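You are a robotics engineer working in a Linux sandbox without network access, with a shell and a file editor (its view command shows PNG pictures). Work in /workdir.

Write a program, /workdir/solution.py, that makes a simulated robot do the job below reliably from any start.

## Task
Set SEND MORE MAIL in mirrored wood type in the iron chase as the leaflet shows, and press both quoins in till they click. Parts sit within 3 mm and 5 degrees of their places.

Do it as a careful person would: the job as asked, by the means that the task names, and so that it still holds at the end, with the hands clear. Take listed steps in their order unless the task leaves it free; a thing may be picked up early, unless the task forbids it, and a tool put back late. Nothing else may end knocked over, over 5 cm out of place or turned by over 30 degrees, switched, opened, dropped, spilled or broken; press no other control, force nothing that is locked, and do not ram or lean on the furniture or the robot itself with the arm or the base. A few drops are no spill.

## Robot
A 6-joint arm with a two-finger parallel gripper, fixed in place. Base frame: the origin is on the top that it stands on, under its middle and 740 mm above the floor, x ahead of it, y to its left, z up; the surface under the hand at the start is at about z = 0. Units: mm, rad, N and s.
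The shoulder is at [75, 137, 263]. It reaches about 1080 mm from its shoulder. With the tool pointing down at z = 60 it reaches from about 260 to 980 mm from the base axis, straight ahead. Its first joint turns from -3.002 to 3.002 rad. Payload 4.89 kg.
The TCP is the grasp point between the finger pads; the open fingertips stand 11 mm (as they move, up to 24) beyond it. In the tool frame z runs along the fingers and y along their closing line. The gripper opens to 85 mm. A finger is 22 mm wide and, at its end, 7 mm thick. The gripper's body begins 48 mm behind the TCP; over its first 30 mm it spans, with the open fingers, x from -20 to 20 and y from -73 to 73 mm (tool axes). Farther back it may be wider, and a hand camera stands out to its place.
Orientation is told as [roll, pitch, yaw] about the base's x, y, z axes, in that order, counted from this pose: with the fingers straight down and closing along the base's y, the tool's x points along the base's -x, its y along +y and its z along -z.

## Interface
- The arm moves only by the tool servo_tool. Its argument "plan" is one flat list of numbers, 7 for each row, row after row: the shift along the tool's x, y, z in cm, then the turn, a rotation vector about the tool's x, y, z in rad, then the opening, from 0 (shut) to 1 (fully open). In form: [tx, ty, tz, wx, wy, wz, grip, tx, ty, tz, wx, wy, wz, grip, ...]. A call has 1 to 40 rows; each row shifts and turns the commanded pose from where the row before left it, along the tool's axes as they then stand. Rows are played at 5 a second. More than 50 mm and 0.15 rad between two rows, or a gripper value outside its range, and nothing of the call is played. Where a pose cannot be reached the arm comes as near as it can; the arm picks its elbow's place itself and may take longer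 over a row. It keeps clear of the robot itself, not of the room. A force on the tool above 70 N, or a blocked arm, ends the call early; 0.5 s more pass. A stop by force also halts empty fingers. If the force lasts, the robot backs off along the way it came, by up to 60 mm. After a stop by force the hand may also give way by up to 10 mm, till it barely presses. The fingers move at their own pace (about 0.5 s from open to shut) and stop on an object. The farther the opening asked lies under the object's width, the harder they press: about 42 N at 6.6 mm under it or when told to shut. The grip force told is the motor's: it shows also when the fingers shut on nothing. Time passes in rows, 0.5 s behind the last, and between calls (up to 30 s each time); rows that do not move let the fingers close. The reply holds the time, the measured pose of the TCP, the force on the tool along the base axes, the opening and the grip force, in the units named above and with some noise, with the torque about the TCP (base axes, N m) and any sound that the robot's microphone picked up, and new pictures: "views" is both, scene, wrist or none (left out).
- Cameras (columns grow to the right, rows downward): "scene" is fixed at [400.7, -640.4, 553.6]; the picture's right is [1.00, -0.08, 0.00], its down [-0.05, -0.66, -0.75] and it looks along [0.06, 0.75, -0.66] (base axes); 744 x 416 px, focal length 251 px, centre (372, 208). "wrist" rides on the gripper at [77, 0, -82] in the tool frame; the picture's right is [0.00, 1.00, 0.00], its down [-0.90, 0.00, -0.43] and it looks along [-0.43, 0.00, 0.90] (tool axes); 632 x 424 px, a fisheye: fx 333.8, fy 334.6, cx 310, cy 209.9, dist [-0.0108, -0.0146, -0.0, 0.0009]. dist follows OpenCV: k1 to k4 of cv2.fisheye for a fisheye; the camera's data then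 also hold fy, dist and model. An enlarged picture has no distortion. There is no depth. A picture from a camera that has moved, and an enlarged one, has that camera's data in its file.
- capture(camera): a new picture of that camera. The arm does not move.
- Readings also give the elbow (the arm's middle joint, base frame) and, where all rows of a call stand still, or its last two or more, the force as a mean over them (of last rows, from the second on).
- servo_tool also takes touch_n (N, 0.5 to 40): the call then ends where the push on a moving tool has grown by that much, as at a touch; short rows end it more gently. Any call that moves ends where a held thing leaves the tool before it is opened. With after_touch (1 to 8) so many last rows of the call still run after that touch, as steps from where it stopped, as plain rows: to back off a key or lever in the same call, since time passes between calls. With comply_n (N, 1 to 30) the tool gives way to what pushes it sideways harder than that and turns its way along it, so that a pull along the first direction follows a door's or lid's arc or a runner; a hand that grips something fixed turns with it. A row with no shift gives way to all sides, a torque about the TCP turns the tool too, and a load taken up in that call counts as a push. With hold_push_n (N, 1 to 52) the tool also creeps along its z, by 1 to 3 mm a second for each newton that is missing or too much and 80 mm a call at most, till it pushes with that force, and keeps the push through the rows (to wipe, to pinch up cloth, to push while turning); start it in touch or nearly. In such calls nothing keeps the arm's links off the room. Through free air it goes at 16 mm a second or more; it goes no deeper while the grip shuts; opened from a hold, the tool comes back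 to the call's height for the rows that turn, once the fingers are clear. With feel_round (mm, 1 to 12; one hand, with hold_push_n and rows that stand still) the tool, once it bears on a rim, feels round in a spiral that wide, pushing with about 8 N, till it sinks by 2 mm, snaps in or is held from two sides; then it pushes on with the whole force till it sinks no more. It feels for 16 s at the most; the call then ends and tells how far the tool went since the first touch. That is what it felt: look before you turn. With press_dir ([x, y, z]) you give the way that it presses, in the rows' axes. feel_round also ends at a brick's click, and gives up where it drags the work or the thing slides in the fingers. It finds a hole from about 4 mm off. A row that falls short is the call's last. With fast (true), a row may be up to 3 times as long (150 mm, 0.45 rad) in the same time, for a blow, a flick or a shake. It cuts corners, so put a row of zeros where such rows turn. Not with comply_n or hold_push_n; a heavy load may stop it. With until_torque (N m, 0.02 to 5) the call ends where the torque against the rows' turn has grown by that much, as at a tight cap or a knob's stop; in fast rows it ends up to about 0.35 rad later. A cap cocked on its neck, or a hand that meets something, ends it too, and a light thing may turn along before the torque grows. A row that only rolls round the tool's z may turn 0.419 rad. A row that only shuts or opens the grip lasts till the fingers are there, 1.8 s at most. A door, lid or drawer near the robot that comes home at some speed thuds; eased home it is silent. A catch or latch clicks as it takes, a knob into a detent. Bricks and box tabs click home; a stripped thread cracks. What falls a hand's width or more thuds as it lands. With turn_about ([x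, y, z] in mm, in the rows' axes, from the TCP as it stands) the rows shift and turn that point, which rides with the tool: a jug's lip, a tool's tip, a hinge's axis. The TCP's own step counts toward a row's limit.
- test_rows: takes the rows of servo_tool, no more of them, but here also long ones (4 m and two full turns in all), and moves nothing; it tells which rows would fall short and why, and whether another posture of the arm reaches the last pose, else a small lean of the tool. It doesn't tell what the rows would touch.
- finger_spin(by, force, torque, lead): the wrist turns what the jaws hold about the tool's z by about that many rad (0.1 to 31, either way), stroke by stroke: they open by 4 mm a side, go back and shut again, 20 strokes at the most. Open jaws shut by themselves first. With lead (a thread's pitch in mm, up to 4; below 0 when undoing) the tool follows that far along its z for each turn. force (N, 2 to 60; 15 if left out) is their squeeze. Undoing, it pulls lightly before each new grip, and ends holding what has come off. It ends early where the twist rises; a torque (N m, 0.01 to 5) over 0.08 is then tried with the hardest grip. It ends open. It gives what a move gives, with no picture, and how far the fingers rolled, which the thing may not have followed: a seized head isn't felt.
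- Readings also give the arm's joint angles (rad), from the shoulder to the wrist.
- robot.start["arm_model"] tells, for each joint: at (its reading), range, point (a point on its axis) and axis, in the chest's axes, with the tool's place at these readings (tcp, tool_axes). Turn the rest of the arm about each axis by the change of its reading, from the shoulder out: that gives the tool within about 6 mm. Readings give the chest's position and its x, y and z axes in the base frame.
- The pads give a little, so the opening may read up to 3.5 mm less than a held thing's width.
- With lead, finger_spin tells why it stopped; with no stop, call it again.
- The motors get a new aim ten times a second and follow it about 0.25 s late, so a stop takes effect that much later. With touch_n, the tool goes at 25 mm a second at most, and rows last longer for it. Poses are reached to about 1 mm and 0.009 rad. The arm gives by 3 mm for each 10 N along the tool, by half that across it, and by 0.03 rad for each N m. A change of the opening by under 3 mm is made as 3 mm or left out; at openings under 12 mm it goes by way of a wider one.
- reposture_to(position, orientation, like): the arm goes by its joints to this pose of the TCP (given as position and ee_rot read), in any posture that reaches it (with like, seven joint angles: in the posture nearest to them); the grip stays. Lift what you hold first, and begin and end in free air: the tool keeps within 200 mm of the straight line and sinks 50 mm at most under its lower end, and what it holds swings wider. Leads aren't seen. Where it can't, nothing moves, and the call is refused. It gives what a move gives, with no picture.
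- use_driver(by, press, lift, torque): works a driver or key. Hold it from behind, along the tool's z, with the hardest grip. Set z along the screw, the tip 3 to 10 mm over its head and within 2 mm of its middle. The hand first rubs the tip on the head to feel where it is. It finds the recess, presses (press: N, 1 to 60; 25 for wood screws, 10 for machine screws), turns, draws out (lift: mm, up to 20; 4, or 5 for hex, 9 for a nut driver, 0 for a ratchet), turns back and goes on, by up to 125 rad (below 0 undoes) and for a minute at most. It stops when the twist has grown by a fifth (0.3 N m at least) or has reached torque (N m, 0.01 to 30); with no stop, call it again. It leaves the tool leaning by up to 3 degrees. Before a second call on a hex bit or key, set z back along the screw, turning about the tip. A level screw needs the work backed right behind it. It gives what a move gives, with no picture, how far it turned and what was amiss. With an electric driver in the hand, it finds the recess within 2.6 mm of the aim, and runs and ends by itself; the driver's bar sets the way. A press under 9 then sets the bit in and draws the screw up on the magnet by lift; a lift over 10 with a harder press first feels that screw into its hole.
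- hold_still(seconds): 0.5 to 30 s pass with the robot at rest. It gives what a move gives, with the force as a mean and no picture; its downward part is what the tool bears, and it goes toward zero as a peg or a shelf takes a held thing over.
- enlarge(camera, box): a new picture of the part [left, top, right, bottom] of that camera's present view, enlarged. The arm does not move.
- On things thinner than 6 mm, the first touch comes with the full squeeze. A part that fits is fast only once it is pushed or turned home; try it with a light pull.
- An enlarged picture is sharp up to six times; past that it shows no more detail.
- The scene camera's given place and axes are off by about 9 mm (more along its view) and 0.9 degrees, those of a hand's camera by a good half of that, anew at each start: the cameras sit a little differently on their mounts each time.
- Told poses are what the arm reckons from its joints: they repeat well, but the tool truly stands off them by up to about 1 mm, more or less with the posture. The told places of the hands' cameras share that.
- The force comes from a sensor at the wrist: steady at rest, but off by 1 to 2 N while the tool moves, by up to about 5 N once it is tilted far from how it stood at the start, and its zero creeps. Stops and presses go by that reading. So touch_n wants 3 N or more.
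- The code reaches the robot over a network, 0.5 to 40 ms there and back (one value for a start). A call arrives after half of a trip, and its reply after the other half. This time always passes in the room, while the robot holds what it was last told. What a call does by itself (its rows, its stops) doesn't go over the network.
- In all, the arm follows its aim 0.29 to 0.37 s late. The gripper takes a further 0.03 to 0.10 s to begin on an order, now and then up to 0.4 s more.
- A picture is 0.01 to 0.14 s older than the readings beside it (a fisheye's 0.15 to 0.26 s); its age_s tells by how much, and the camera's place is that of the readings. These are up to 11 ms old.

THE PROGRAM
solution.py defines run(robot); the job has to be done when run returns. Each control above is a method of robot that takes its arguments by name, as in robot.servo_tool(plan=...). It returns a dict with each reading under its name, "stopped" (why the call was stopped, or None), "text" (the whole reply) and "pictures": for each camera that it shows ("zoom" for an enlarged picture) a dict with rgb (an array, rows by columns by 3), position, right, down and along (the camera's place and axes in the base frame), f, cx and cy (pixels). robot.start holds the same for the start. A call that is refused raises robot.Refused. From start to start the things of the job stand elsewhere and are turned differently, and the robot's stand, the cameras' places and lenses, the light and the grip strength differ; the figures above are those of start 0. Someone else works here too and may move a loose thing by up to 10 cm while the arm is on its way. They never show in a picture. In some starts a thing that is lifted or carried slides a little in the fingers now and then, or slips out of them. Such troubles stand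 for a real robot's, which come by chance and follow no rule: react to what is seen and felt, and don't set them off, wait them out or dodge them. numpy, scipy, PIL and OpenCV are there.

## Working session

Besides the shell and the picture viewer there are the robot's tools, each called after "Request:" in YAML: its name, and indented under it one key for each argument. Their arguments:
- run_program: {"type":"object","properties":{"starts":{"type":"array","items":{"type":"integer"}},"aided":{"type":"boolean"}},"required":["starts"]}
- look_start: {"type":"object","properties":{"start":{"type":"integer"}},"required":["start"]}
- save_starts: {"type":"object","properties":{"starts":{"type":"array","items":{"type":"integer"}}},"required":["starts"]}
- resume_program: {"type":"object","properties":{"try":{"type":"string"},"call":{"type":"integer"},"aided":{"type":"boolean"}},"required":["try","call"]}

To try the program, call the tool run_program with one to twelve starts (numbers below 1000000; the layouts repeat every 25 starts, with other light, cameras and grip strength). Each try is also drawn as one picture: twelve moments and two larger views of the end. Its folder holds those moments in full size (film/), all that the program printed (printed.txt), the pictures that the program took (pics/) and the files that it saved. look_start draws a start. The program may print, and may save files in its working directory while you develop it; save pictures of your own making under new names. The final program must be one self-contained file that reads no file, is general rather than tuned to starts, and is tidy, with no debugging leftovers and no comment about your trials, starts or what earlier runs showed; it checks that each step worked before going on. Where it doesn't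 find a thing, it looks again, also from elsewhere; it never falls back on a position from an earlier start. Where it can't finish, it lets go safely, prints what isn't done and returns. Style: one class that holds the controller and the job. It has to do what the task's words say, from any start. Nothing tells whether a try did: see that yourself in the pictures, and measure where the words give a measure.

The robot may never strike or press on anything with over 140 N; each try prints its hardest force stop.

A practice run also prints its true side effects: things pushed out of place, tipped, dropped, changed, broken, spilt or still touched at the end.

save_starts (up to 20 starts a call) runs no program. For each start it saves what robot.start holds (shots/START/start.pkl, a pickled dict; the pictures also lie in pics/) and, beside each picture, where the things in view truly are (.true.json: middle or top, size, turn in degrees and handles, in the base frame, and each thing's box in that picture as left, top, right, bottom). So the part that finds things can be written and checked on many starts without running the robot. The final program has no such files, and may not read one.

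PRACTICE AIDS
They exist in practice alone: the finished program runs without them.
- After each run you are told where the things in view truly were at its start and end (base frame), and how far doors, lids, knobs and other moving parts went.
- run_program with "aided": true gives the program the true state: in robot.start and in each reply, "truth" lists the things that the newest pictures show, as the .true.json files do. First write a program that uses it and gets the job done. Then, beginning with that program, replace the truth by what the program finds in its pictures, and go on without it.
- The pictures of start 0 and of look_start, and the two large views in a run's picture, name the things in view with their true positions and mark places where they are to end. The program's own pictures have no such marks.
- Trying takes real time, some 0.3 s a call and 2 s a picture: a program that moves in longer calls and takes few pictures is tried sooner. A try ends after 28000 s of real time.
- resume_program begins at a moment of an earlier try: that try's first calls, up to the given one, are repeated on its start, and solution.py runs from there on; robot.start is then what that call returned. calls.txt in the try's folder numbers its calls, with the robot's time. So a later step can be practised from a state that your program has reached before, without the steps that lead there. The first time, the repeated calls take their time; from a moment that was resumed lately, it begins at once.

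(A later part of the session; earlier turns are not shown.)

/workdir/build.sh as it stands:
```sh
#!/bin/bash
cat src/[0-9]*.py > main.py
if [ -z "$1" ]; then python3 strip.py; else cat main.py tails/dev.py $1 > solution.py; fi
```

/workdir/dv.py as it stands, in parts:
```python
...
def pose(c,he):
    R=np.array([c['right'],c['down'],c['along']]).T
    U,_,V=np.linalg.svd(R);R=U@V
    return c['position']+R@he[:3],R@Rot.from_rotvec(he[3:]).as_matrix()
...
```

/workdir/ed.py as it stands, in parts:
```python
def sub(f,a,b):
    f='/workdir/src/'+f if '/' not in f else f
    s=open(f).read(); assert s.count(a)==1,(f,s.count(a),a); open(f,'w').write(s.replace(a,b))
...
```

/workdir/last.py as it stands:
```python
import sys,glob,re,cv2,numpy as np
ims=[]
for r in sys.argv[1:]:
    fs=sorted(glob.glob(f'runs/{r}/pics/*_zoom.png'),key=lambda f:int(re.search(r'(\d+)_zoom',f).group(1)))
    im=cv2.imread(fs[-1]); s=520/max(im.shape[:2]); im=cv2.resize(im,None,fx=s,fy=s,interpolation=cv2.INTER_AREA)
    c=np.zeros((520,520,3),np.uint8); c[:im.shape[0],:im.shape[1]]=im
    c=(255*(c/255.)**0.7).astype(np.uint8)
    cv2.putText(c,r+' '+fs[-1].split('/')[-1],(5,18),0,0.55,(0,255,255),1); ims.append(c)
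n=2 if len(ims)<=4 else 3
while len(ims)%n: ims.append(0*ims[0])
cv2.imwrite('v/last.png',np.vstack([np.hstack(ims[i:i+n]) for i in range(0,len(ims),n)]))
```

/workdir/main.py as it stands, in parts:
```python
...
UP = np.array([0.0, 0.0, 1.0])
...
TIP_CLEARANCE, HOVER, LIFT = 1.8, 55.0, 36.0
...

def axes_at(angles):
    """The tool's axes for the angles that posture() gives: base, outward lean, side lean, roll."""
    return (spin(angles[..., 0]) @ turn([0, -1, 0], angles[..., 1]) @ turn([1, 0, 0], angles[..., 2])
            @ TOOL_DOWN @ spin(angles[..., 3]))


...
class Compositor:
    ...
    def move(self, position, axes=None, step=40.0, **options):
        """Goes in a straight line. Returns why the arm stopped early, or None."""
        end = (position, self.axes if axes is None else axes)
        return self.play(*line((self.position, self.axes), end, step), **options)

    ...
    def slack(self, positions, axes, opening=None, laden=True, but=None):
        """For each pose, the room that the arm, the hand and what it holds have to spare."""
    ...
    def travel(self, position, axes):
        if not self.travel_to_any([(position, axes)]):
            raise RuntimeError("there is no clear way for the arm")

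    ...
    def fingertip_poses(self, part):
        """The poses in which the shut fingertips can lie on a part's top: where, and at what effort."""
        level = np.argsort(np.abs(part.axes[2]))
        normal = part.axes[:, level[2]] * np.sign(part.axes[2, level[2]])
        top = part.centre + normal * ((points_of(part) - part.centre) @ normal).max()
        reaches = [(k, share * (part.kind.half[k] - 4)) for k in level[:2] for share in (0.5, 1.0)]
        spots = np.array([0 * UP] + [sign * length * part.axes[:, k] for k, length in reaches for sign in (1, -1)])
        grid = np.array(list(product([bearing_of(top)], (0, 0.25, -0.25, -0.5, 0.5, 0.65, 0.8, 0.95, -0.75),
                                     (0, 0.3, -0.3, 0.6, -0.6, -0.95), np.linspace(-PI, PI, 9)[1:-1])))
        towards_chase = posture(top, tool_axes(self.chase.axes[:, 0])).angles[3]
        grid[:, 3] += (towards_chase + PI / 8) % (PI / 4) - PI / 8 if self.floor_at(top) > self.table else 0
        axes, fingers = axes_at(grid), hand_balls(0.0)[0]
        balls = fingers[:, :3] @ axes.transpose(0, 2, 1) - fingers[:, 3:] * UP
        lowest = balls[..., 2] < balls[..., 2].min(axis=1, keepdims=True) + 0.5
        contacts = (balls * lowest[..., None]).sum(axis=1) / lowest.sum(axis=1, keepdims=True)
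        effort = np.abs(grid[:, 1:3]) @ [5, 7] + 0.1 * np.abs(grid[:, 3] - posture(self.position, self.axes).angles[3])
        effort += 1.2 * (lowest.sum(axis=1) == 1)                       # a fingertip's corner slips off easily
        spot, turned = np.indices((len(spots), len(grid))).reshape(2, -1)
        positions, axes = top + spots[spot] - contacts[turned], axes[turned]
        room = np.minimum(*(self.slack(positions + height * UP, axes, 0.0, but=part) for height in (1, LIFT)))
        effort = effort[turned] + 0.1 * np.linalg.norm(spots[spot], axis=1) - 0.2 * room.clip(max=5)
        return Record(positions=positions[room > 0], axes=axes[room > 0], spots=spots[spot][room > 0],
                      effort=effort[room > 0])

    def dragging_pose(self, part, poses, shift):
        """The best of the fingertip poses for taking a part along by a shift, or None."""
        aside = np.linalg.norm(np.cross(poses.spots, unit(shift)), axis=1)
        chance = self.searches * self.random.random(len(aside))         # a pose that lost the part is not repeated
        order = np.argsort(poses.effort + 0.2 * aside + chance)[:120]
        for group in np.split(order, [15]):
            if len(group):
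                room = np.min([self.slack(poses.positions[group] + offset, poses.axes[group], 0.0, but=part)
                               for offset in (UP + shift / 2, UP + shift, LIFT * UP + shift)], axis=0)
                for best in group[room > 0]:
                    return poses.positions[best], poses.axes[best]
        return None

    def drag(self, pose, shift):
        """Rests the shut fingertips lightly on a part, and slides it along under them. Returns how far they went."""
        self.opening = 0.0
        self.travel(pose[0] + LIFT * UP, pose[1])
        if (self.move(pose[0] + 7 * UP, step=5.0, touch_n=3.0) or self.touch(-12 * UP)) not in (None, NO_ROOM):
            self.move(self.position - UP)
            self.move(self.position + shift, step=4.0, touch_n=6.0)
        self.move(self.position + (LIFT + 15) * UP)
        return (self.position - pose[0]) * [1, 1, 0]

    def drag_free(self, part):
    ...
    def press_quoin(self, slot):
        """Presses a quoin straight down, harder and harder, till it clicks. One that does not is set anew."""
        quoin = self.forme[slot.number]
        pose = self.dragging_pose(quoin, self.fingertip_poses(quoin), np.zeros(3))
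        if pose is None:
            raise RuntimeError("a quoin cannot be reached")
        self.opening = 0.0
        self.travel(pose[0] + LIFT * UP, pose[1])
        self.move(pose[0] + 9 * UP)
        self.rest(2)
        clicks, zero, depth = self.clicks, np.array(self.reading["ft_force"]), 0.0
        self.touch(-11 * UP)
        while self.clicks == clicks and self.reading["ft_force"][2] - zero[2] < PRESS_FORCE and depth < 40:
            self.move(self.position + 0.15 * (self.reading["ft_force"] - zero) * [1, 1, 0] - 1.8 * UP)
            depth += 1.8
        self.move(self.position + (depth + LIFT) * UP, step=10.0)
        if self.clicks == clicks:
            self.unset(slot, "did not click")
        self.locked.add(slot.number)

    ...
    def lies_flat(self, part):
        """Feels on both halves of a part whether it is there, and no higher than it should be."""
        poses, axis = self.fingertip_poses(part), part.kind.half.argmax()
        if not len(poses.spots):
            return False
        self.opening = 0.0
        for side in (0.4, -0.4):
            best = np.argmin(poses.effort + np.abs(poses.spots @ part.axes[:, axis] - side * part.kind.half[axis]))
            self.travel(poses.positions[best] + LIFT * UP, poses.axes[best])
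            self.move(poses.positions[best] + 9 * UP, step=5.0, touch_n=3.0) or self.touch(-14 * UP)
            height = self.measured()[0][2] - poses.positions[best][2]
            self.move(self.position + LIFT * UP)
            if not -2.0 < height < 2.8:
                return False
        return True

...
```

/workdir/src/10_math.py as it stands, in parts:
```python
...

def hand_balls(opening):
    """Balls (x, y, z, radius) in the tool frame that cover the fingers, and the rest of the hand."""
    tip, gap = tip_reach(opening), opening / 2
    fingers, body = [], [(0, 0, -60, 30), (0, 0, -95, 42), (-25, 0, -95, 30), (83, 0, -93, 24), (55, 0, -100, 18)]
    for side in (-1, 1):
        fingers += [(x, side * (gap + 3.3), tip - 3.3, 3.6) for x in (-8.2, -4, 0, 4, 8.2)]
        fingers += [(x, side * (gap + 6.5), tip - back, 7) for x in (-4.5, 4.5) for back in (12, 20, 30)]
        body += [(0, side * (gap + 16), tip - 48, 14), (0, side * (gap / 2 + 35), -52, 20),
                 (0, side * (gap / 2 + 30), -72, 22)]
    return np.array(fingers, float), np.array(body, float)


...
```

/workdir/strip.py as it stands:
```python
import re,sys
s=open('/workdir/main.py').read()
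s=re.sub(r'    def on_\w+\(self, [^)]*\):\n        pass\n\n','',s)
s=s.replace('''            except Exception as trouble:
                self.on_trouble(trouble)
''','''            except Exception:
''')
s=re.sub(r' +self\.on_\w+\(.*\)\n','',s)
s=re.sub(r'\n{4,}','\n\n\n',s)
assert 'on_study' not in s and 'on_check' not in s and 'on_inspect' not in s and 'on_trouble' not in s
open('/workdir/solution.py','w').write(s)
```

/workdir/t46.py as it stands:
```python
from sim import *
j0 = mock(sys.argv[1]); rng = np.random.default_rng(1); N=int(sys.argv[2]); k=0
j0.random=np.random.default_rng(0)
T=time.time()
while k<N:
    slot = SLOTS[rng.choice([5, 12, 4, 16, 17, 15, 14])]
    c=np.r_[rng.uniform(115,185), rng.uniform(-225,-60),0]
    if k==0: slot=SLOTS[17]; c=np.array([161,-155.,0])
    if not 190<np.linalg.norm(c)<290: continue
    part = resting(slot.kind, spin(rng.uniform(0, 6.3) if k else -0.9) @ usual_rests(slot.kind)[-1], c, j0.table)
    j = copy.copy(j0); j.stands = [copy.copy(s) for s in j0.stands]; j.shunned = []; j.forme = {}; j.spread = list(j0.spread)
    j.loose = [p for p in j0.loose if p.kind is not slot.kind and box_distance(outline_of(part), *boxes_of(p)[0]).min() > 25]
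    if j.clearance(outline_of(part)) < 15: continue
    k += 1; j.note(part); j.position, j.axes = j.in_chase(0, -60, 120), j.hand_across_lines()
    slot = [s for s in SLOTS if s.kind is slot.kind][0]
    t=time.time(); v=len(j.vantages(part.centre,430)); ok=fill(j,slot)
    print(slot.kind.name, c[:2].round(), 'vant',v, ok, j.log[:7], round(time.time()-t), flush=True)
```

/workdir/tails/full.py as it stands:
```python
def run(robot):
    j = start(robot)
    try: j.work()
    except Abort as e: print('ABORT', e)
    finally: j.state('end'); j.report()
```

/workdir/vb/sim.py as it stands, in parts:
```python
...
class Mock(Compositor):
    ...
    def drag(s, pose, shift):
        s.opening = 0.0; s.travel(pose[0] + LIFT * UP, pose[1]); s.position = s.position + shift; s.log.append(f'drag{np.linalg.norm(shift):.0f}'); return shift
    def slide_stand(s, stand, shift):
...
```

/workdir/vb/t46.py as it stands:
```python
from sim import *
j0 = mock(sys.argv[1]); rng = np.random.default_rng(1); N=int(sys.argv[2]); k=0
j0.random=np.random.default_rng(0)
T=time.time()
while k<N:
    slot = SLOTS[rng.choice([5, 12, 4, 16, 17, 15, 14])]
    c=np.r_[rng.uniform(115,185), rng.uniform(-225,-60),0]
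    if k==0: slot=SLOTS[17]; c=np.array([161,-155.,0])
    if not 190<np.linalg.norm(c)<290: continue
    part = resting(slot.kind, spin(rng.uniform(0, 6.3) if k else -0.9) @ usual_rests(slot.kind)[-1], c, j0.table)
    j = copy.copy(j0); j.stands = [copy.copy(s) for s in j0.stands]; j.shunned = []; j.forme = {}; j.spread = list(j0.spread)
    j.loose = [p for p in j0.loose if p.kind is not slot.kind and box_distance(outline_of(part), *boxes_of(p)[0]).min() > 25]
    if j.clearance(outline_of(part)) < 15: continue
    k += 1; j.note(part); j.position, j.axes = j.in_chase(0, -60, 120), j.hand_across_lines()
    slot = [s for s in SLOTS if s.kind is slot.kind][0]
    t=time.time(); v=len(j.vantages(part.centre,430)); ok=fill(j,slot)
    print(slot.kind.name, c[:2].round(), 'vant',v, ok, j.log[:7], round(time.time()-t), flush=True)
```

```bash
cd /workdir && cp main.py vb/main.py && python - <<'EOF'
s=open('vb/main.py').read()
def rep(a,b):
    global s
    assert s.count(a)==1,a
    s=s.replace(a,b)
rep('''np.minimum(*(self.slack(positions + height * UP, axes, 0.0, but=part) for height in (1, LIFT)))''','''np.minimum(*(self.slack(positions + shift, axes, 0.0, but=part) for shift in (UP, way_out(axes))))''')
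rep('''for offset in (UP + shift / 2, UP + shift, LIFT * UP + shift)]''','''for offset in (UP + shift / 2, UP + shift, way_out(poses.axes[group]) + shift)]''')
rep('def axes_at(','''def way_out(axes):
    return 8 * UP - 28 * axes[..., 2]


def axes_at(''')
open('vb/main.py','w').write(s)
s=open('vb/sim.py').read()
rep('s.travel(pose[0] + LIFT * UP, pose[1]); s.position = s.position + shift','s.travel(pose[0] + way_out(pose[1]), pose[1]); s.position = s.position + shift')
open('vb/sim.py','w').write(s)
EOF
cd vb && timeout 560 python t46.py ../runs/056_start20/state_end.pkl 22 > ../b.txt 2>&1;  cut -c1-125 ../b.txt
```

```text
quoin [ 161. -155.] vant 209 True ['drag40', 'shift-quoi', 'shift-quoi'] 9
foot strip [ 181. -174.] vant 233 True ['shift-foot'] 1
I [ 144. -134.] vant 166 True ['shift-I'] 1
side strip [ 168. -136.] vant 213 True ['shift-side'] 0
foot strip [ 136. -150.] vant 140 True ['drag40', 'shift-foot'] 6
side strip [ 143. -191.] vant 156 True ['shift-side'] 2
M [ 135. -145.] vant 129 True ['shift-M'] 1
side strip [ 182. -105.] vant 218 True ['drag22', 'shift-side'] 7
foot strip [ 175. -127.] vant 216 True ['drag70', 'shift-foot'] 22
reglet [ 151. -141.] vant 190 True ['drag160', 'shift-regl', 'shift-regl'] 10
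M [ 170. -193.] vant 219 True ['shift-M'] 2
quoin [ 176. -147.] vant 225 True ['shift-quoi'] 0
I [ 173. -178.] vant 234 True ['shift-I'] 1
spacer [ 126. -145.] vant 101 True ['drag70', 'shift-spac'] 36
spacer [ 145. -128.] vant 165 True ['shift-spac'] 1
foot strip [179. -89.] vant 221 True ['shift-foot'] 1
quoin [ 161. -184.] vant 207 True ['shift-quoi', 'shift-quoi'] 1
I [ 127. -163.] vant 99 True ['drag12', 'shift-I'] 8
M [ 128. -160.] vant 103 True ['drag12', 'shift-M'] 6
quoin [ 133. -156.] vant 127 True ['drag70', 'shift-quoi'] 25
quoin [ 161. -154.] vant 206 True ['drag40', 'shift-quoi', 'shift-quoi'] 14
reglet [ 172. -169.] vant 224 True ['shift-regl', 'shift-regl'] 2
```

```bash
cd /workdir && python - <<'EOF'
from ed import *
sub('10_math.py','def hand_balls(','''def way_out(axes):
    """The shift that takes the fingertips off a thing that they lie on."""
    return 8 * UP - 28 * axes[..., 2]


def hand_balls(''')
sub('50_handle.py','''np.minimum(*(self.slack(positions + height * UP, axes, 0.0, but=part) for height in (1, LIFT)))''','''np.minimum(*(self.slack(positions + shift, axes, 0.0, but=part) for shift in (UP, way_out(axes))))''')
sub('50_handle.py','''for offset in (UP + shift / 2, UP + shift, LIFT * UP + shift)], axis=0)''','''for offset in (UP + shift / 2, UP + shift, way_out(poses.axes[group]) + shift)], axis=0)''')
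sub('50_handle.py','''        self.travel(pose[0] + LIFT * UP, pose[1])
        if (self.move''','''        self.travel(pose[0] + way_out(pose[1]), pose[1])
        if (self.move''')
sub('50_handle.py','''        self.move(self.position + (LIFT + 15) * UP)
        return (self.position - pose[0]) * [1, 1, 0]
''','''        shift = (self.position - pose[0]) * [1, 1, 0]
        self.move(self.position + 8 * UP)
        self.move(self.position - 43 * self.axes[:, 2], step=45.0)
        return shift
''')
sub('60_set.py','''        self.travel(pose[0] + LIFT * UP, pose[1])
        self.move(pose[0] + 9 * UP)''','''        self.travel(pose[0] + way_out(pose[1]), pose[1])
        self.move(pose[0] + 9 * UP)''')
sub('60_set.py','''self.move(self.position + (depth + LIFT) * UP, step=10.0)''','''self.move(self.position + depth * UP + way_out(self.axes), step=10.0)''')
sub('60_set.py','''self.travel(poses.positions[best] + LIFT * UP, poses.axes[best])''','''self.travel(poses.positions[best] + way_out(poses.axes[best]), poses.axes[best])''')
sub('60_set.py','''            self.move(self.position + LIFT * UP)
            if not -2.0''','''            self.move(self.position + way_out(self.axes))
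            if not -2.0''')
sub('/workdir/sim.py','s.travel(pose[0] + LIFT * UP, pose[1]); s.position = s.position + shift','s.travel(pose[0] + way_out(pose[1]), pose[1]); s.position = s.position + shift')
EOF
./build.sh tails/full.py; awk 'length>120' main.py; grep -n "def drag(" -A 14 main.py
```

```text
1676:    def drag(self, pose, shift):
1677-        """Rests the shut fingertips lightly on a part, and slides it along under them. Returns how far they went."""
1678-        self.opening = 0.0
1679-        self.travel(pose[0] + way_out(pose[1]), pose[1])
1680-        if (self.move(pose[0] + 7 * UP, step=5.0, touch_n=3.0) or self.touch(-12 * UP)) not in (None, NO_ROOM):
1681-            self.move(self.position - UP)
1682-            self.move(self.position + shift, step=4.0, touch_n=6.0)
1683-        shift = (self.position - pose[0]) * [1, 1, 0]
1684-        self.move(self.position + 8 * UP)
1685-        self.move(self.position - 43 * self.axes[:, 2], step=45.0)
1686-        return shift
1687-
1688-    def drag_free(self, part):
1689-        """Slides a part that cannot be gripped where it lies to where it has more room, or is nearer."""
1690-        shifts = np.concatenate([length * heading(yaw_of(self.chase.axes) + np.arange(16) * PI / 8)
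```

```bash
cd /workdir && python - <<'EOF'
from ed import *
sub('50_handle.py','''        self.move(self.position + 8 * UP)
        self.move(self.position - 43 * self.axes[:, 2], step=45.0)
        return shift
''','''        self.move(self.position + 1.4 * way_out(self.axes))
        return shift
''')
EOF
./build.sh tails/full.py
```

```text
(no output)
```

Request:
run_program:
  starts: [20,45,42,38]
  aided: true

```text
start 20: the program ran to its end; ended at 1103 s after 692 calls; force stops 0; side effects: none; picture: runs/057_start20/film.png
truly, at the start (base frame, mm): side furniture strip middle [552.0, -306.0, 8.0], turned 39.0 degrees; letter s block middle [254.0, -817.0, 12.0], turned -168.0 degrees; letter e block middle [596.0, -444.0, 12.0], turned -96.0 degrees; letter n block middle [454.0, -874.0, 12.0], turned 145.0 degrees; letter d block middle [427.0, -611.0, 12.0], turned -44.0 degrees; thin reglet strip middle [461.0, -231.0, 4.0], turned 89.0 degrees; letter m block middle [365.0, -849.0, 12.0], turned -168.0 degrees; letter o block middle [529.0, -744.0, 12.0], turned -79.0 degrees; letter r block middle [314.0, -760.0, 12.0], turned -77.0 degrees; letter e block middle [510.0, -427.0, 12.0], turned -54.0 degrees; thin reglet strip middle [287.0, -241.0, 4.0], turned 115.0 degrees; letter m block middle [309.0, -666.0, 12.0], turned 144.0 degrees; letter a block middle [536.0, -671.0, 12.0], turned 148.0 degrees; letter i block middle [611.0, -762.0, 12.0], turned 83.0 degrees; letter l block middle [380.0, -280.0, 12.0], turned -70.0 degrees; blank spacer middle [391.0, -180.0, 8.0], turned 27.0 degrees
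truly, at the end (base frame, mm): side furniture strip middle [327.0, -527.0, 14.0], turned 90.0 degrees; letter s block middle [277.0, -417.0, 18.0], turned 90.0 degrees; letter e block middle [327.0, -506.0, 18.0], turned 90.0 degrees; letter n block middle [277.0, -471.0, 18.0], turned -90.0 degrees; letter d block middle [277.0, -502.0, 18.0], turned 90.0 degrees; thin reglet strip middle [302.0, -461.0, 14.0], turned 90.0 degrees; letter m block middle [378.0, -421.0, 18.0], turned 90.0 degrees; letter o block middle [327.0, -453.0, 18.0], turned -90.0 degrees; letter r block middle [327.0, -481.0, 18.0], turned 90.0 degrees; letter e block middle [277.0, -443.0, 18.0], turned 90.0 degrees; thin reglet strip middle [352.0, -461.0, 14.0], turned -90.0 degrees; letter m block middle [327.0, -421.0, 18.0], turned 90.0 degrees; letter a block middle [378.0, -454.0, 18.0], turned 90.0 degrees; letter i block middle [378.0, -475.0, 18.0], turned 90.0 degrees; letter l block middle [378.0, -493.0, 18.0], turned 90.0 degrees; blank spacer middle [378.0, -511.0, 14.0], turned 90.0 degrees
The forme is set, and both quoins have clicked home.
16 checked; off: 
leans 0 drags 4

start 45: the program ran to its end; ended at 1160 s after 683 calls; force stops 0; side effects: none; picture: runs/057_start45/film.png
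truly, at the start (base frame, mm): side furniture strip middle [552.0, -306.0, 8.0], turned 39.0 degrees; letter s block middle [254.0, -817.0, 12.0], turned -168.0 degrees; letter e block middle [596.0, -444.0, 12.0], turned -96.0 degrees; letter n block middle [454.0, -874.0, 12.0], turned 145.0 degrees; letter d block middle [427.0, -611.0, 12.0], turned -44.0 degrees; thin reglet strip middle [461.0, -231.0, 4.0], turned 89.0 degrees; letter m block middle [365.0, -849.0, 12.0], turned -168.0 degrees; letter o block middle [529.0, -744.0, 12.0], turned -79.0 degrees; letter r block middle [314.0, -760.0, 12.0], turned -77.0 degrees; letter e block middle [510.0, -427.0, 12.0], turned -54.0 degrees; thin reglet strip middle [287.0, -241.0, 4.0], turned 115.0 degrees; letter m block middle [309.0, -666.0, 12.0], turned 144.0 degrees; letter a block middle [536.0, -671.0, 12.0], turned 148.0 degrees; letter i block middle [611.0, -762.0, 12.0], turned 83.0 degrees; letter l block middle [380.0, -280.0, 12.0], turned -70.0 degrees; blank spacer middle [391.0, -180.0, 8.0], turned 27.0 degrees
truly, at the end (base frame, mm): side furniture strip middle [327.0, -527.0, 14.0], turned 90.0 degrees; letter s block middle [277.0, -417.0, 18.0], turned 90.0 degrees; letter e block middle [327.0, -506.0, 18.0], turned 90.0 degrees; letter n block middle [277.0, -471.0, 18.0], turned -90.0 degrees; letter d block middle [277.0, -502.0, 18.0], turned 90.0 degrees; thin reglet strip middle [302.0, -461.0, 14.0], turned 90.0 degrees; letter m block middle [378.0, -421.0, 18.0], turned 90.0 degrees; letter o block middle [327.0, -453.0, 18.0], turned -90.0 degrees; letter r block middle [327.0, -481.0, 18.0], turned 90.0 degrees; letter e block middle [277.0, -443.0, 18.0], turned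 90.0 degrees; thin reglet strip middle [352.0, -461.0, 14.0], turned -90.0 degrees; letter m block middle [327.0, -421.0, 18.0], turned 90.0 degrees; letter a block middle [378.0, -454.0, 18.0], turned 90.0 degrees; letter i block middle [378.0, -475.0, 18.0], turned 90.0 degrees; letter l block middle [378.0, -493.0, 18.0], turned 90.0 degrees; blank spacer middle [378.0, -511.0, 14.0], turned 90.0 degrees
The forme is set, and both quoins have clicked home.
16 checked; off: 
leans 0 drags 4

start 42: the program ran to its end; ended at 1280 s after 766 calls; force stops 0; side effects: none; picture: runs/057_start42/film.png
truly, at the start (base frame, mm): side furniture strip middle [718.0, 120.0, 8.0], turned 35.0 degrees; letter s block middle [476.0, -105.0, 12.0], turned 7.0 degrees; letter e block middle [187.0, -67.0, 12.0], turned 62.0 degrees; letter n block middle [300.0, -339.0, 12.0], turned -78.0 degrees; letter d block middle [510.0, -315.0, 12.0], turned 111.0 degrees; thin reglet strip middle [916.0, 189.0, 4.0], turned -123.0 degrees; letter m block middle [456.0, -209.0, 12.0], turned -62.0 degrees; letter o block middle [770.0, -172.0, 12.0], turned -35.0 degrees; letter r block middle [554.0, -145.0, 12.0], turned -29.0 degrees; letter e block middle [266.0, -210.0, 12.0], turned 56.0 degrees; thin reglet strip middle [940.0, -17.0, 4.0], turned 30.0 degrees; letter m block middle [385.0, -237.0, 12.0], turned -48.0 degrees; letter a block middle [714.0, -232.0, 12.0], turned -47.0 degrees; letter i block middle [635.0, -203.0, 12.0], turned -10.0 degrees; letter l block middle [372.0, -404.0, 12.0], turned -143.0 degrees; blank spacer middle [891.0, 274.0, 8.0], turned 100.0 degrees
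truly, at the end (base frame, mm): side furniture strip middle [565.0, -38.0, 14.0], turned 45.0 degrees; letter s block middle [607.0, 75.0, 18.0], turned 45.0 degrees; letter e block middle [581.0, -23.0, 18.0], turned 45.0 degrees; letter n block middle [570.0, 37.0, 18.0], turned 45.0 degrees; letter d block middle [547.0, 15.0, 18.0], turned 45.0 degrees; thin reglet strip middle [594.0, 26.0, 14.0], turned 45.0 degrees; letter m block middle [640.0, 37.0, 18.0], turned 45.0 degrees; letter o block middle [618.0, 14.0, 18.0], turned 45.0 degrees; letter r block middle [598.0, -6.0, 18.0], turned 45.0 degrees; letter e block middle [589.0, 57.0, 18.0], turned 45.0 degrees; thin reglet strip middle [630.0, -9.0, 14.0], turned -135.0 degrees; letter m block middle [676.0, 1.0, 18.0], turned 45.0 degrees; letter a block middle [653.0, -22.0, 18.0], turned 45.0 degrees; letter i block middle [638.0, -37.0, 18.0], turned 45.0 degrees; letter l block middle [625.0, -50.0, 18.0], turned 45.0 degrees; blank spacer middle [613.0, -63.0, 14.0], turned 45.0 degrees
The forme is set, and both quoins have clicked home.
16 checked; off: 
leans 0 drags 8

start 38: the program ran to its end; ended at 1363 s after 799 calls; force stops 0; side effects: none; picture: runs/057_start38/film.png
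truly, at the start (base frame, mm): side furniture strip middle [888.0, 37.0, 8.0], turned -156.0 degrees; letter s block middle [468.0, -262.0, 12.0], turned 162.0 degrees; letter e block middle [710.0, -253.0, 12.0], turned -10.0 degrees; letter n block middle [866.0, -410.0, 12.0], turned -112.0 degrees; letter d block middle [323.0, -185.0, 12.0], turned 8.0 degrees; thin reglet strip middle [1003.0, -112.0, 4.0], turned 52.0 degrees; letter m block middle [498.0, -484.0, 12.0], turned -51.0 degrees; letter o block middle [434.0, -212.0, 12.0], turned -50.0 degrees; letter r block middle [664.0, -324.0, 12.0], turned -112.0 degrees; letter e block middle [945.0, -271.0, 12.0], turned 59.0 degrees; thin reglet strip middle [1018.0, 272.0, 4.0], turned -157.0 degrees; letter m block middle [667.0, -470.0, 12.0], turned 0.0 degrees; letter a block middle [554.0, -241.0, 12.0], turned 130.0 degrees; letter i block middle [534.0, -360.0, 12.0], turned 125.0 degrees; letter l block middle [584.0, -169.0, 12.0], turned -97.0 degrees; blank spacer middle [1098.0, -91.0, 8.0], turned 111.0 degrees
truly, at the end (base frame, mm): side furniture strip middle [707.0, -109.0, 14.0], turned -135.0 degrees; letter s block middle [749.0, 4.0, 18.0], turned 45.0 degrees; letter e block middle [731.0, -14.0, 18.0], turned 45.0 degrees; letter n block middle [711.0, -34.0, 18.0], turned -135.0 degrees; letter d block middle [689.0, -56.0, 18.0], turned 45.0 degrees; thin reglet strip middle [771.0, -80.0, 14.0], turned -135.0 degrees; letter m block middle [817.0, -70.0, 18.0], turned 45.0 degrees; letter o block middle [759.0, -57.0, 18.0], turned 45.0 degrees; letter r block middle [740.0, -76.0, 18.0], turned 45.0 degrees; letter e block middle [722.0, -94.0, 18.0], turned 45.0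 degrees; thin reglet strip middle [736.0, -44.0, 14.0], turned -135.0 degrees; letter m block middle [782.0, -34.0, 18.0], turned 45.0 degrees; letter a block middle [794.0, -93.0, 18.0], turned 45.0 degrees; letter i block middle [779.0, -108.0, 18.0], turned -135.0 degrees; letter l block middle [767.0, -121.0, 18.0], turned 45.0 degrees; blank spacer middle [754.0, -133.0, 14.0], turned 45.0 degrees
93 the S is no longer where it was
The forme is set, and both quoins have clicked home.
16 checked; off: 
leans 0 drags 3
```

```bash
cd /workdir && grep -n "quoin\|DRAG\|TROUBLE" runs/057_start20/log.txt | grep -v check | cut -c1-190 | sed 's/  */ /g' | tail -24; python last.py 054_start16 054_start17 054_start18 054_start19 057_start20 057_start45
```

```text
235:[191] DRAG [-32.8 69.2 53.4] [ 3.5 -0. 0. ] [ -80.9 0. 0. -125.9]
420:[340] DRAG [-36.1 18.3 53.4] [ 3.5 -0. 0. ] [-75.7 0. 0. -75.7]
654:[525] DRAG [-46.3 -24. 47.2] [ 3.5 -0. 0. ] [ -72. 14.3 0.1 -117. ]
740:[584] FILL 17 quoin
741:[584] grip quoin at [372.4 15.7 9. ] up [0. 1. 0.] yaw 168.2 q 0.86 (array([-42.1, -10.4, -6. , -29.7]), np.float64(0.20943951023931956), np.float64(50.0), array([ 175. , -192.6, 2
744:[586] note quoin at [371.8 15. 9. ] up [0. 1. 0.] yaw 167.0 q 0.86
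755:[596] note quoin at [ 175.3 -192.9 9. ] up [-0. 1. 0.] yaw 157.3 q 0.00
757:[597] grip quoin at [ 175.3 -192.9 9. ] up [-0. 1. 0.] yaw 157.3 q 0.00 (array([-55.1, 33.4, 19.2, -26.5]), np.float64(0.9075712110370513), np.float64(50.0), array([ 162.5, -205. 
760:[599] note quoin at [ 174.7 -193.5 9. ] up [-0. 1. 0.] yaw 157.3 q 0.62
771:[609] note quoin at [ 175.2 -192. 7. ] up [-0. 0. 1.] yaw 134.5 q 0.00
773:[610] grip quoin at [ 175.2 -192. 7. ] up [-0. 0. 1.] yaw 134.5 q 0.00 (array([-45.5, 0. , 0. , -89.9]), 0.0, np.float64(32.0), None) 0.0s
776:[612] note quoin at [ 174.8 -192.2 7. ] up [-0. 0. 1.] yaw 134.5 q 0.62
791:[626] INSPECT quoin off [ 0.4 -0. 0. ] yaw 1.1 q 0.73
792:[626] FILL 18 quoin
793:[626] grip quoin at [315.8 185. 9. ] up [0. 1. 0.] yaw -39.7 q 0.78 None 0.7s
794:[626] DRAG [312.3 173.5 38.9] [ -8.4 -20.3 0. ] [ -60.5 -34.8 -28.1 -123.2]
801:[632] note quoin at [307.3 164.6 9. ] up [0. 1. 0.] yaw -39.7 q 0.78
803:[633] note quoin at [307.7 164.5 9. ] up [0. 1. 0.] yaw -39.7 q 0.87
804:[633] grip quoin at [307.7 164.5 9. ] up [0. 1. 0.] yaw -39.7 q 0.87 (array([-66.8, -41.7, -18.7, -19.8]), np.float64(-0.785398163397445), np.float64(44.0), array([ 186.9, -180.6, 26
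807:[635] note quoin at [306.9 164.1 9. ] up [0. 1. 0.] yaw -39.7 q 0.85
818:[645] note quoin at [ 175. -192.6 7. ] up [-0. -0. 1.] yaw -45.2 q 0.00
820:[646] grip quoin at [ 175. -192.6 7. ] up [-0. -0. 1.] yaw -45.2 q 0.00 (array([-45.5, 0. , -0. , -90.3]), 0.0, np.float64(32.0), None) 0.0s
823:[648] note quoin at [ 175.2 -192.4 7. ] up [-0. -0. 1.] yaw -45.7 q 0.64
839:[663] INSPECT quoin off [ 0.5 -0.2 0. ] yaw -0.6 q 0.79
```

View /workdir/v/last.png

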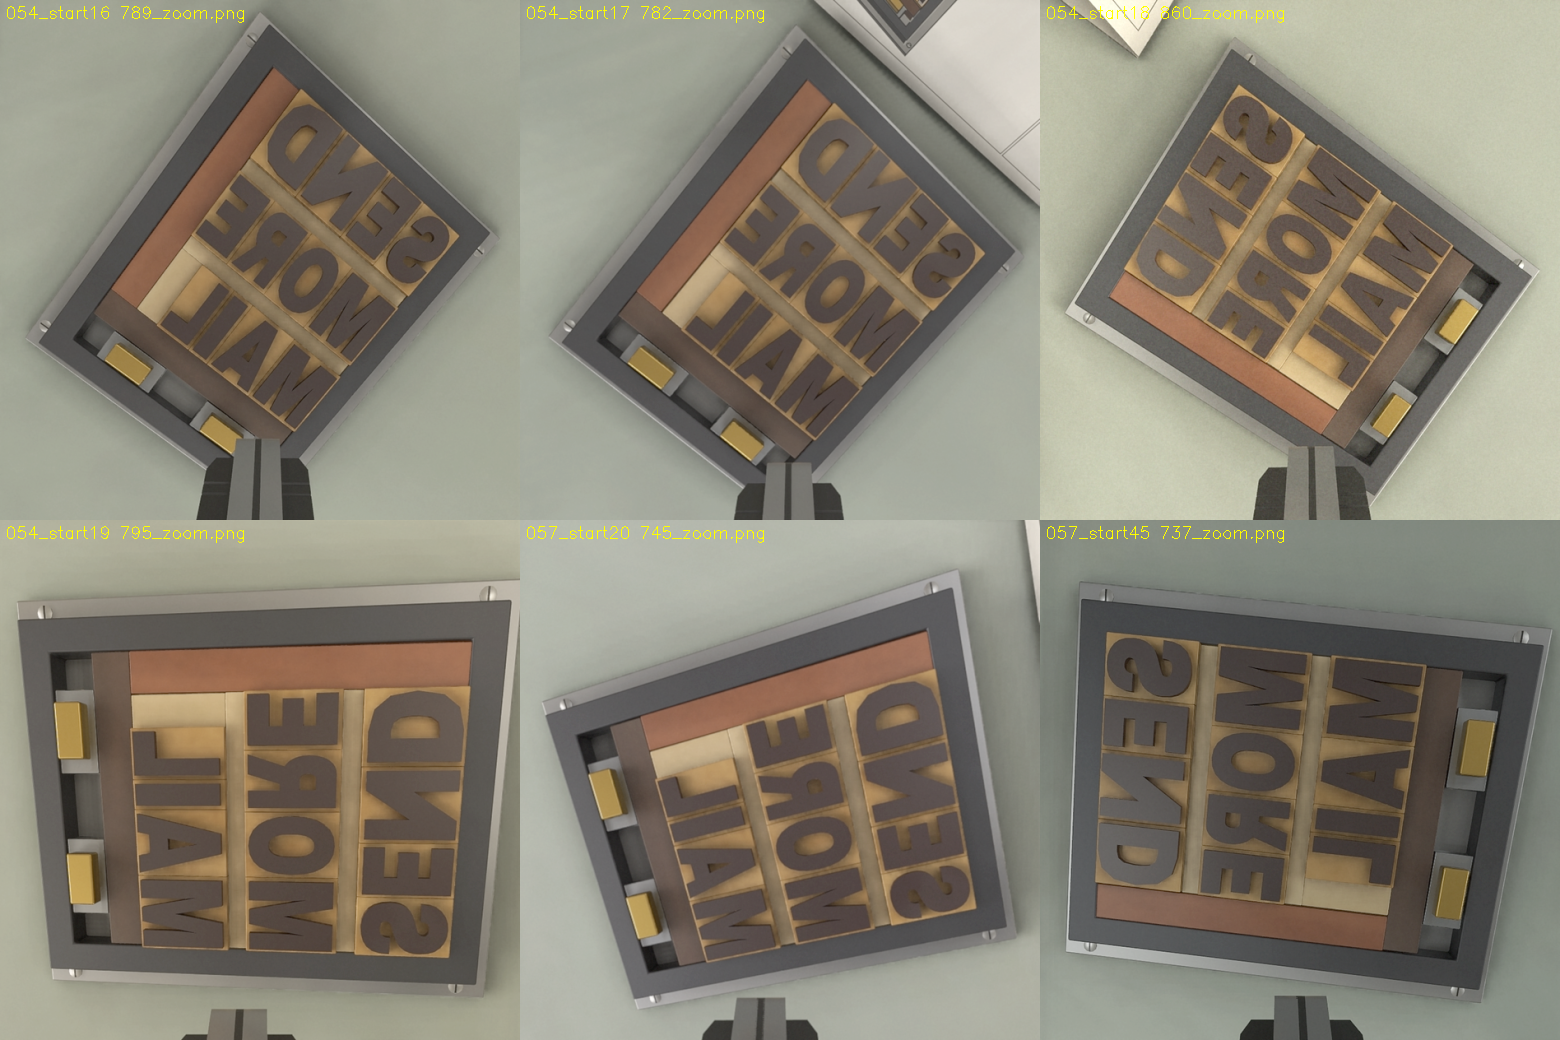

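```bash
cd /workdir && ./build.sh && wc -l solution.py && awk 'length>120' solution.py | head; python -c "import solution; print('ok')"; cp solution.py final_v2.py; rm -rf src_ctx11a; cp -r src src_ctx11a; diff final_v1.py final_v2.py | head -200
```

```text
2115 solution.py
ok
37d36
< ROBOT_FOOT = np.array([0.0, -37, 0]), np.eye(3), np.array([145.0, 182, 102])    # middle, axes and half size
39a39,42
> # The robot stands on a plate that overhangs its pedestal. Boxes are given by middle, axes and half size.
> ROBOT_FOOT = [(np.array([12.5, -46, 85]), np.eye(3), np.array([139.5, 173, 17])),
>               (np.array([0.0, 0, 35]), np.eye(3), np.array([105.0, 105, 35]))]
> 
164a168,172
> def bearing_of(place):
>     """The angle of the arm's first joint when it works at a place."""
>     return posture(unit(place * [1, 1, 0]) * max(np.linalg.norm(place[:2]), 400), TOOL_DOWN).angles[0]
> 
> 
170a179,183
> def way_out(axes):
>     """The shift that takes the fingertips off a thing that they lie on."""
>     return 8 * UP - 28 * axes[..., 2]
> 
> 
892,893c905,906
<         """Boxes (centre, axes, half size) for the robot's foot plate and the chase."""
<         boxes = [ROBOT_FOOT]
---
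>         """Boxes for the robot's foot and the chase."""
>         boxes = list(ROBOT_FOOT)
1002c1015
<         steps = np.linspace(0.03, 1, 16)[:, None]
---
>         steps = np.linspace(0.17, 1, 24)[:, None] ** 2
1004c1017,1018
<         return np.minimum(self.stand_distance(samples), box_distance(samples, *ROBOT_FOOT)).min(axis=-1) > 5
---
>         distances = [self.stand_distance(samples)] + [box_distance(samples, *box) for box in ROBOT_FOOT]
>         return np.min(distances, axis=(0, -1)) > 5
1010,1011c1024
<         base = posture(unit(target * [1, 1, 0]) * max(np.linalg.norm(target), 400), TOOL_DOWN).angles[0]
<         axes = axes_at(np.column_stack([np.full(len(grid), base), grid]))
---
>         axes = axes_at(np.column_stack([np.full(len(grid), bearing_of(target)), grid]))
1089,1090c1102,1103
<     def slide_stand(self, stand, shift):
<         """Takes a stand by its top edge, slides it over the table, and looks where it has got to."""
---
>     def stand_grips(self, stand, shift):
>         """Poses above a stand's top edge from which the hand can take it along by a shift."""
1093d1105
<         self.opening = 45.0
1096,1097c1108,1114
<         if not self.travel_to_any([(position, axes) for position, axes in choices if self.slack(
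<                 position + np.outer(np.linspace(0, 1, 6), shift), np.tile(axes, (6, 1, 1))).min() > 5]):
---
>         return [(position, axes) for position, axes in choices if self.slack(
>             position + np.outer(np.linspace(0, 1, 6), shift), np.tile(axes, (6, 1, 1)), 45.0).min() > 5]
> 
>     def slide_stand(self, stand, shift):
>         """Takes a stand by its top edge, slides it over the table, and looks where it has got to."""
>         self.opening, slope = 45.0, stand.axes @ STAND_SLOPE
>         if not self.travel_to_any(self.stand_grips(stand, shift)):
1225c1242
<         spots = spots[(radius > 190) & (radius < 1220) & (self.stand_distance(spots) > 15)]
---
>         spots = spots[(radius > 170) & (radius < 1220) & (self.stand_distance(spots) > 15)]
1624,1625c1641,1642
<         grid = np.array(list(product([posture(top, TOOL_DOWN).angles[0]], (0, 0.25, -0.25, -0.5, 0.5, 0.65, 0.8, 0.95),
<                                      (0, 0.3, -0.3, 0.6, -0.6), np.linspace(-PI, PI, 9)[1:-1])))
---
>         grid = np.array(list(product([bearing_of(top)], (0, 0.25, -0.25, -0.5, 0.5, 0.65, 0.8, 0.95, -0.75),
>                                      (0, 0.3, -0.3, 0.6, -0.6, -0.95), np.linspace(-PI, PI, 9)[1:-1])))
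1636c1653
<         room = np.minimum(*(self.slack(positions + height * UP, axes, 0.0, but=part) for height in (1, LIFT)))
---
>         room = np.minimum(*(self.slack(positions + shift, axes, 0.0, but=part) for shift in (UP, way_out(axes))))
1649c1666
<                                for offset in (UP + shift / 2, UP + shift, LIFT * UP + shift)], axis=0)
---
>                                for offset in (UP + shift / 2, UP + shift, way_out(poses.axes[group]) + shift)], axis=0)
1657c1674
<         self.travel(pose[0] + LIFT * UP, pose[1])
---
>         self.travel(pose[0] + way_out(pose[1]), pose[1])
1661,1662c1678,1680
<         self.move(self.position + (LIFT + 15) * UP)
<         return (self.position - pose[0]) * [1, 1, 0]
---
>         shift = (self.position - pose[0]) * [1, 1, 0]
>         self.move(self.position + 1.4 * way_out(self.axes))
>         return shift
1720c1738,1739
<         moves = [(stand, shift) for stand, shift in zip(self.stands, self.stand_shifts(part)) if shift.any()]
---
>         moves = [(stand, shift) for stand, shift in zip(self.stands, self.stand_shifts(part))
>                  if shift.any() and self.stand_grips(stand, shift)]
1940c1959
<         self.travel(pose[0] + LIFT * UP, pose[1])
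---
>         self.travel(pose[0] + way_out(pose[1]), pose[1])
1948c1967
<         self.move(self.position + (depth + LIFT) * UP, step=10.0)
---
>         self.move(self.position + depth * UP + way_out(self.axes), step=10.0)
2012c2031
<             self.travel(poses.positions[best] + LIFT * UP, poses.axes[best])
---
>             self.travel(poses.positions[best] + way_out(poses.axes[best]), poses.axes[best])
2015c2034
<             self.move(self.position + LIFT * UP)
---
>             self.move(self.position + way_out(self.axes))
```

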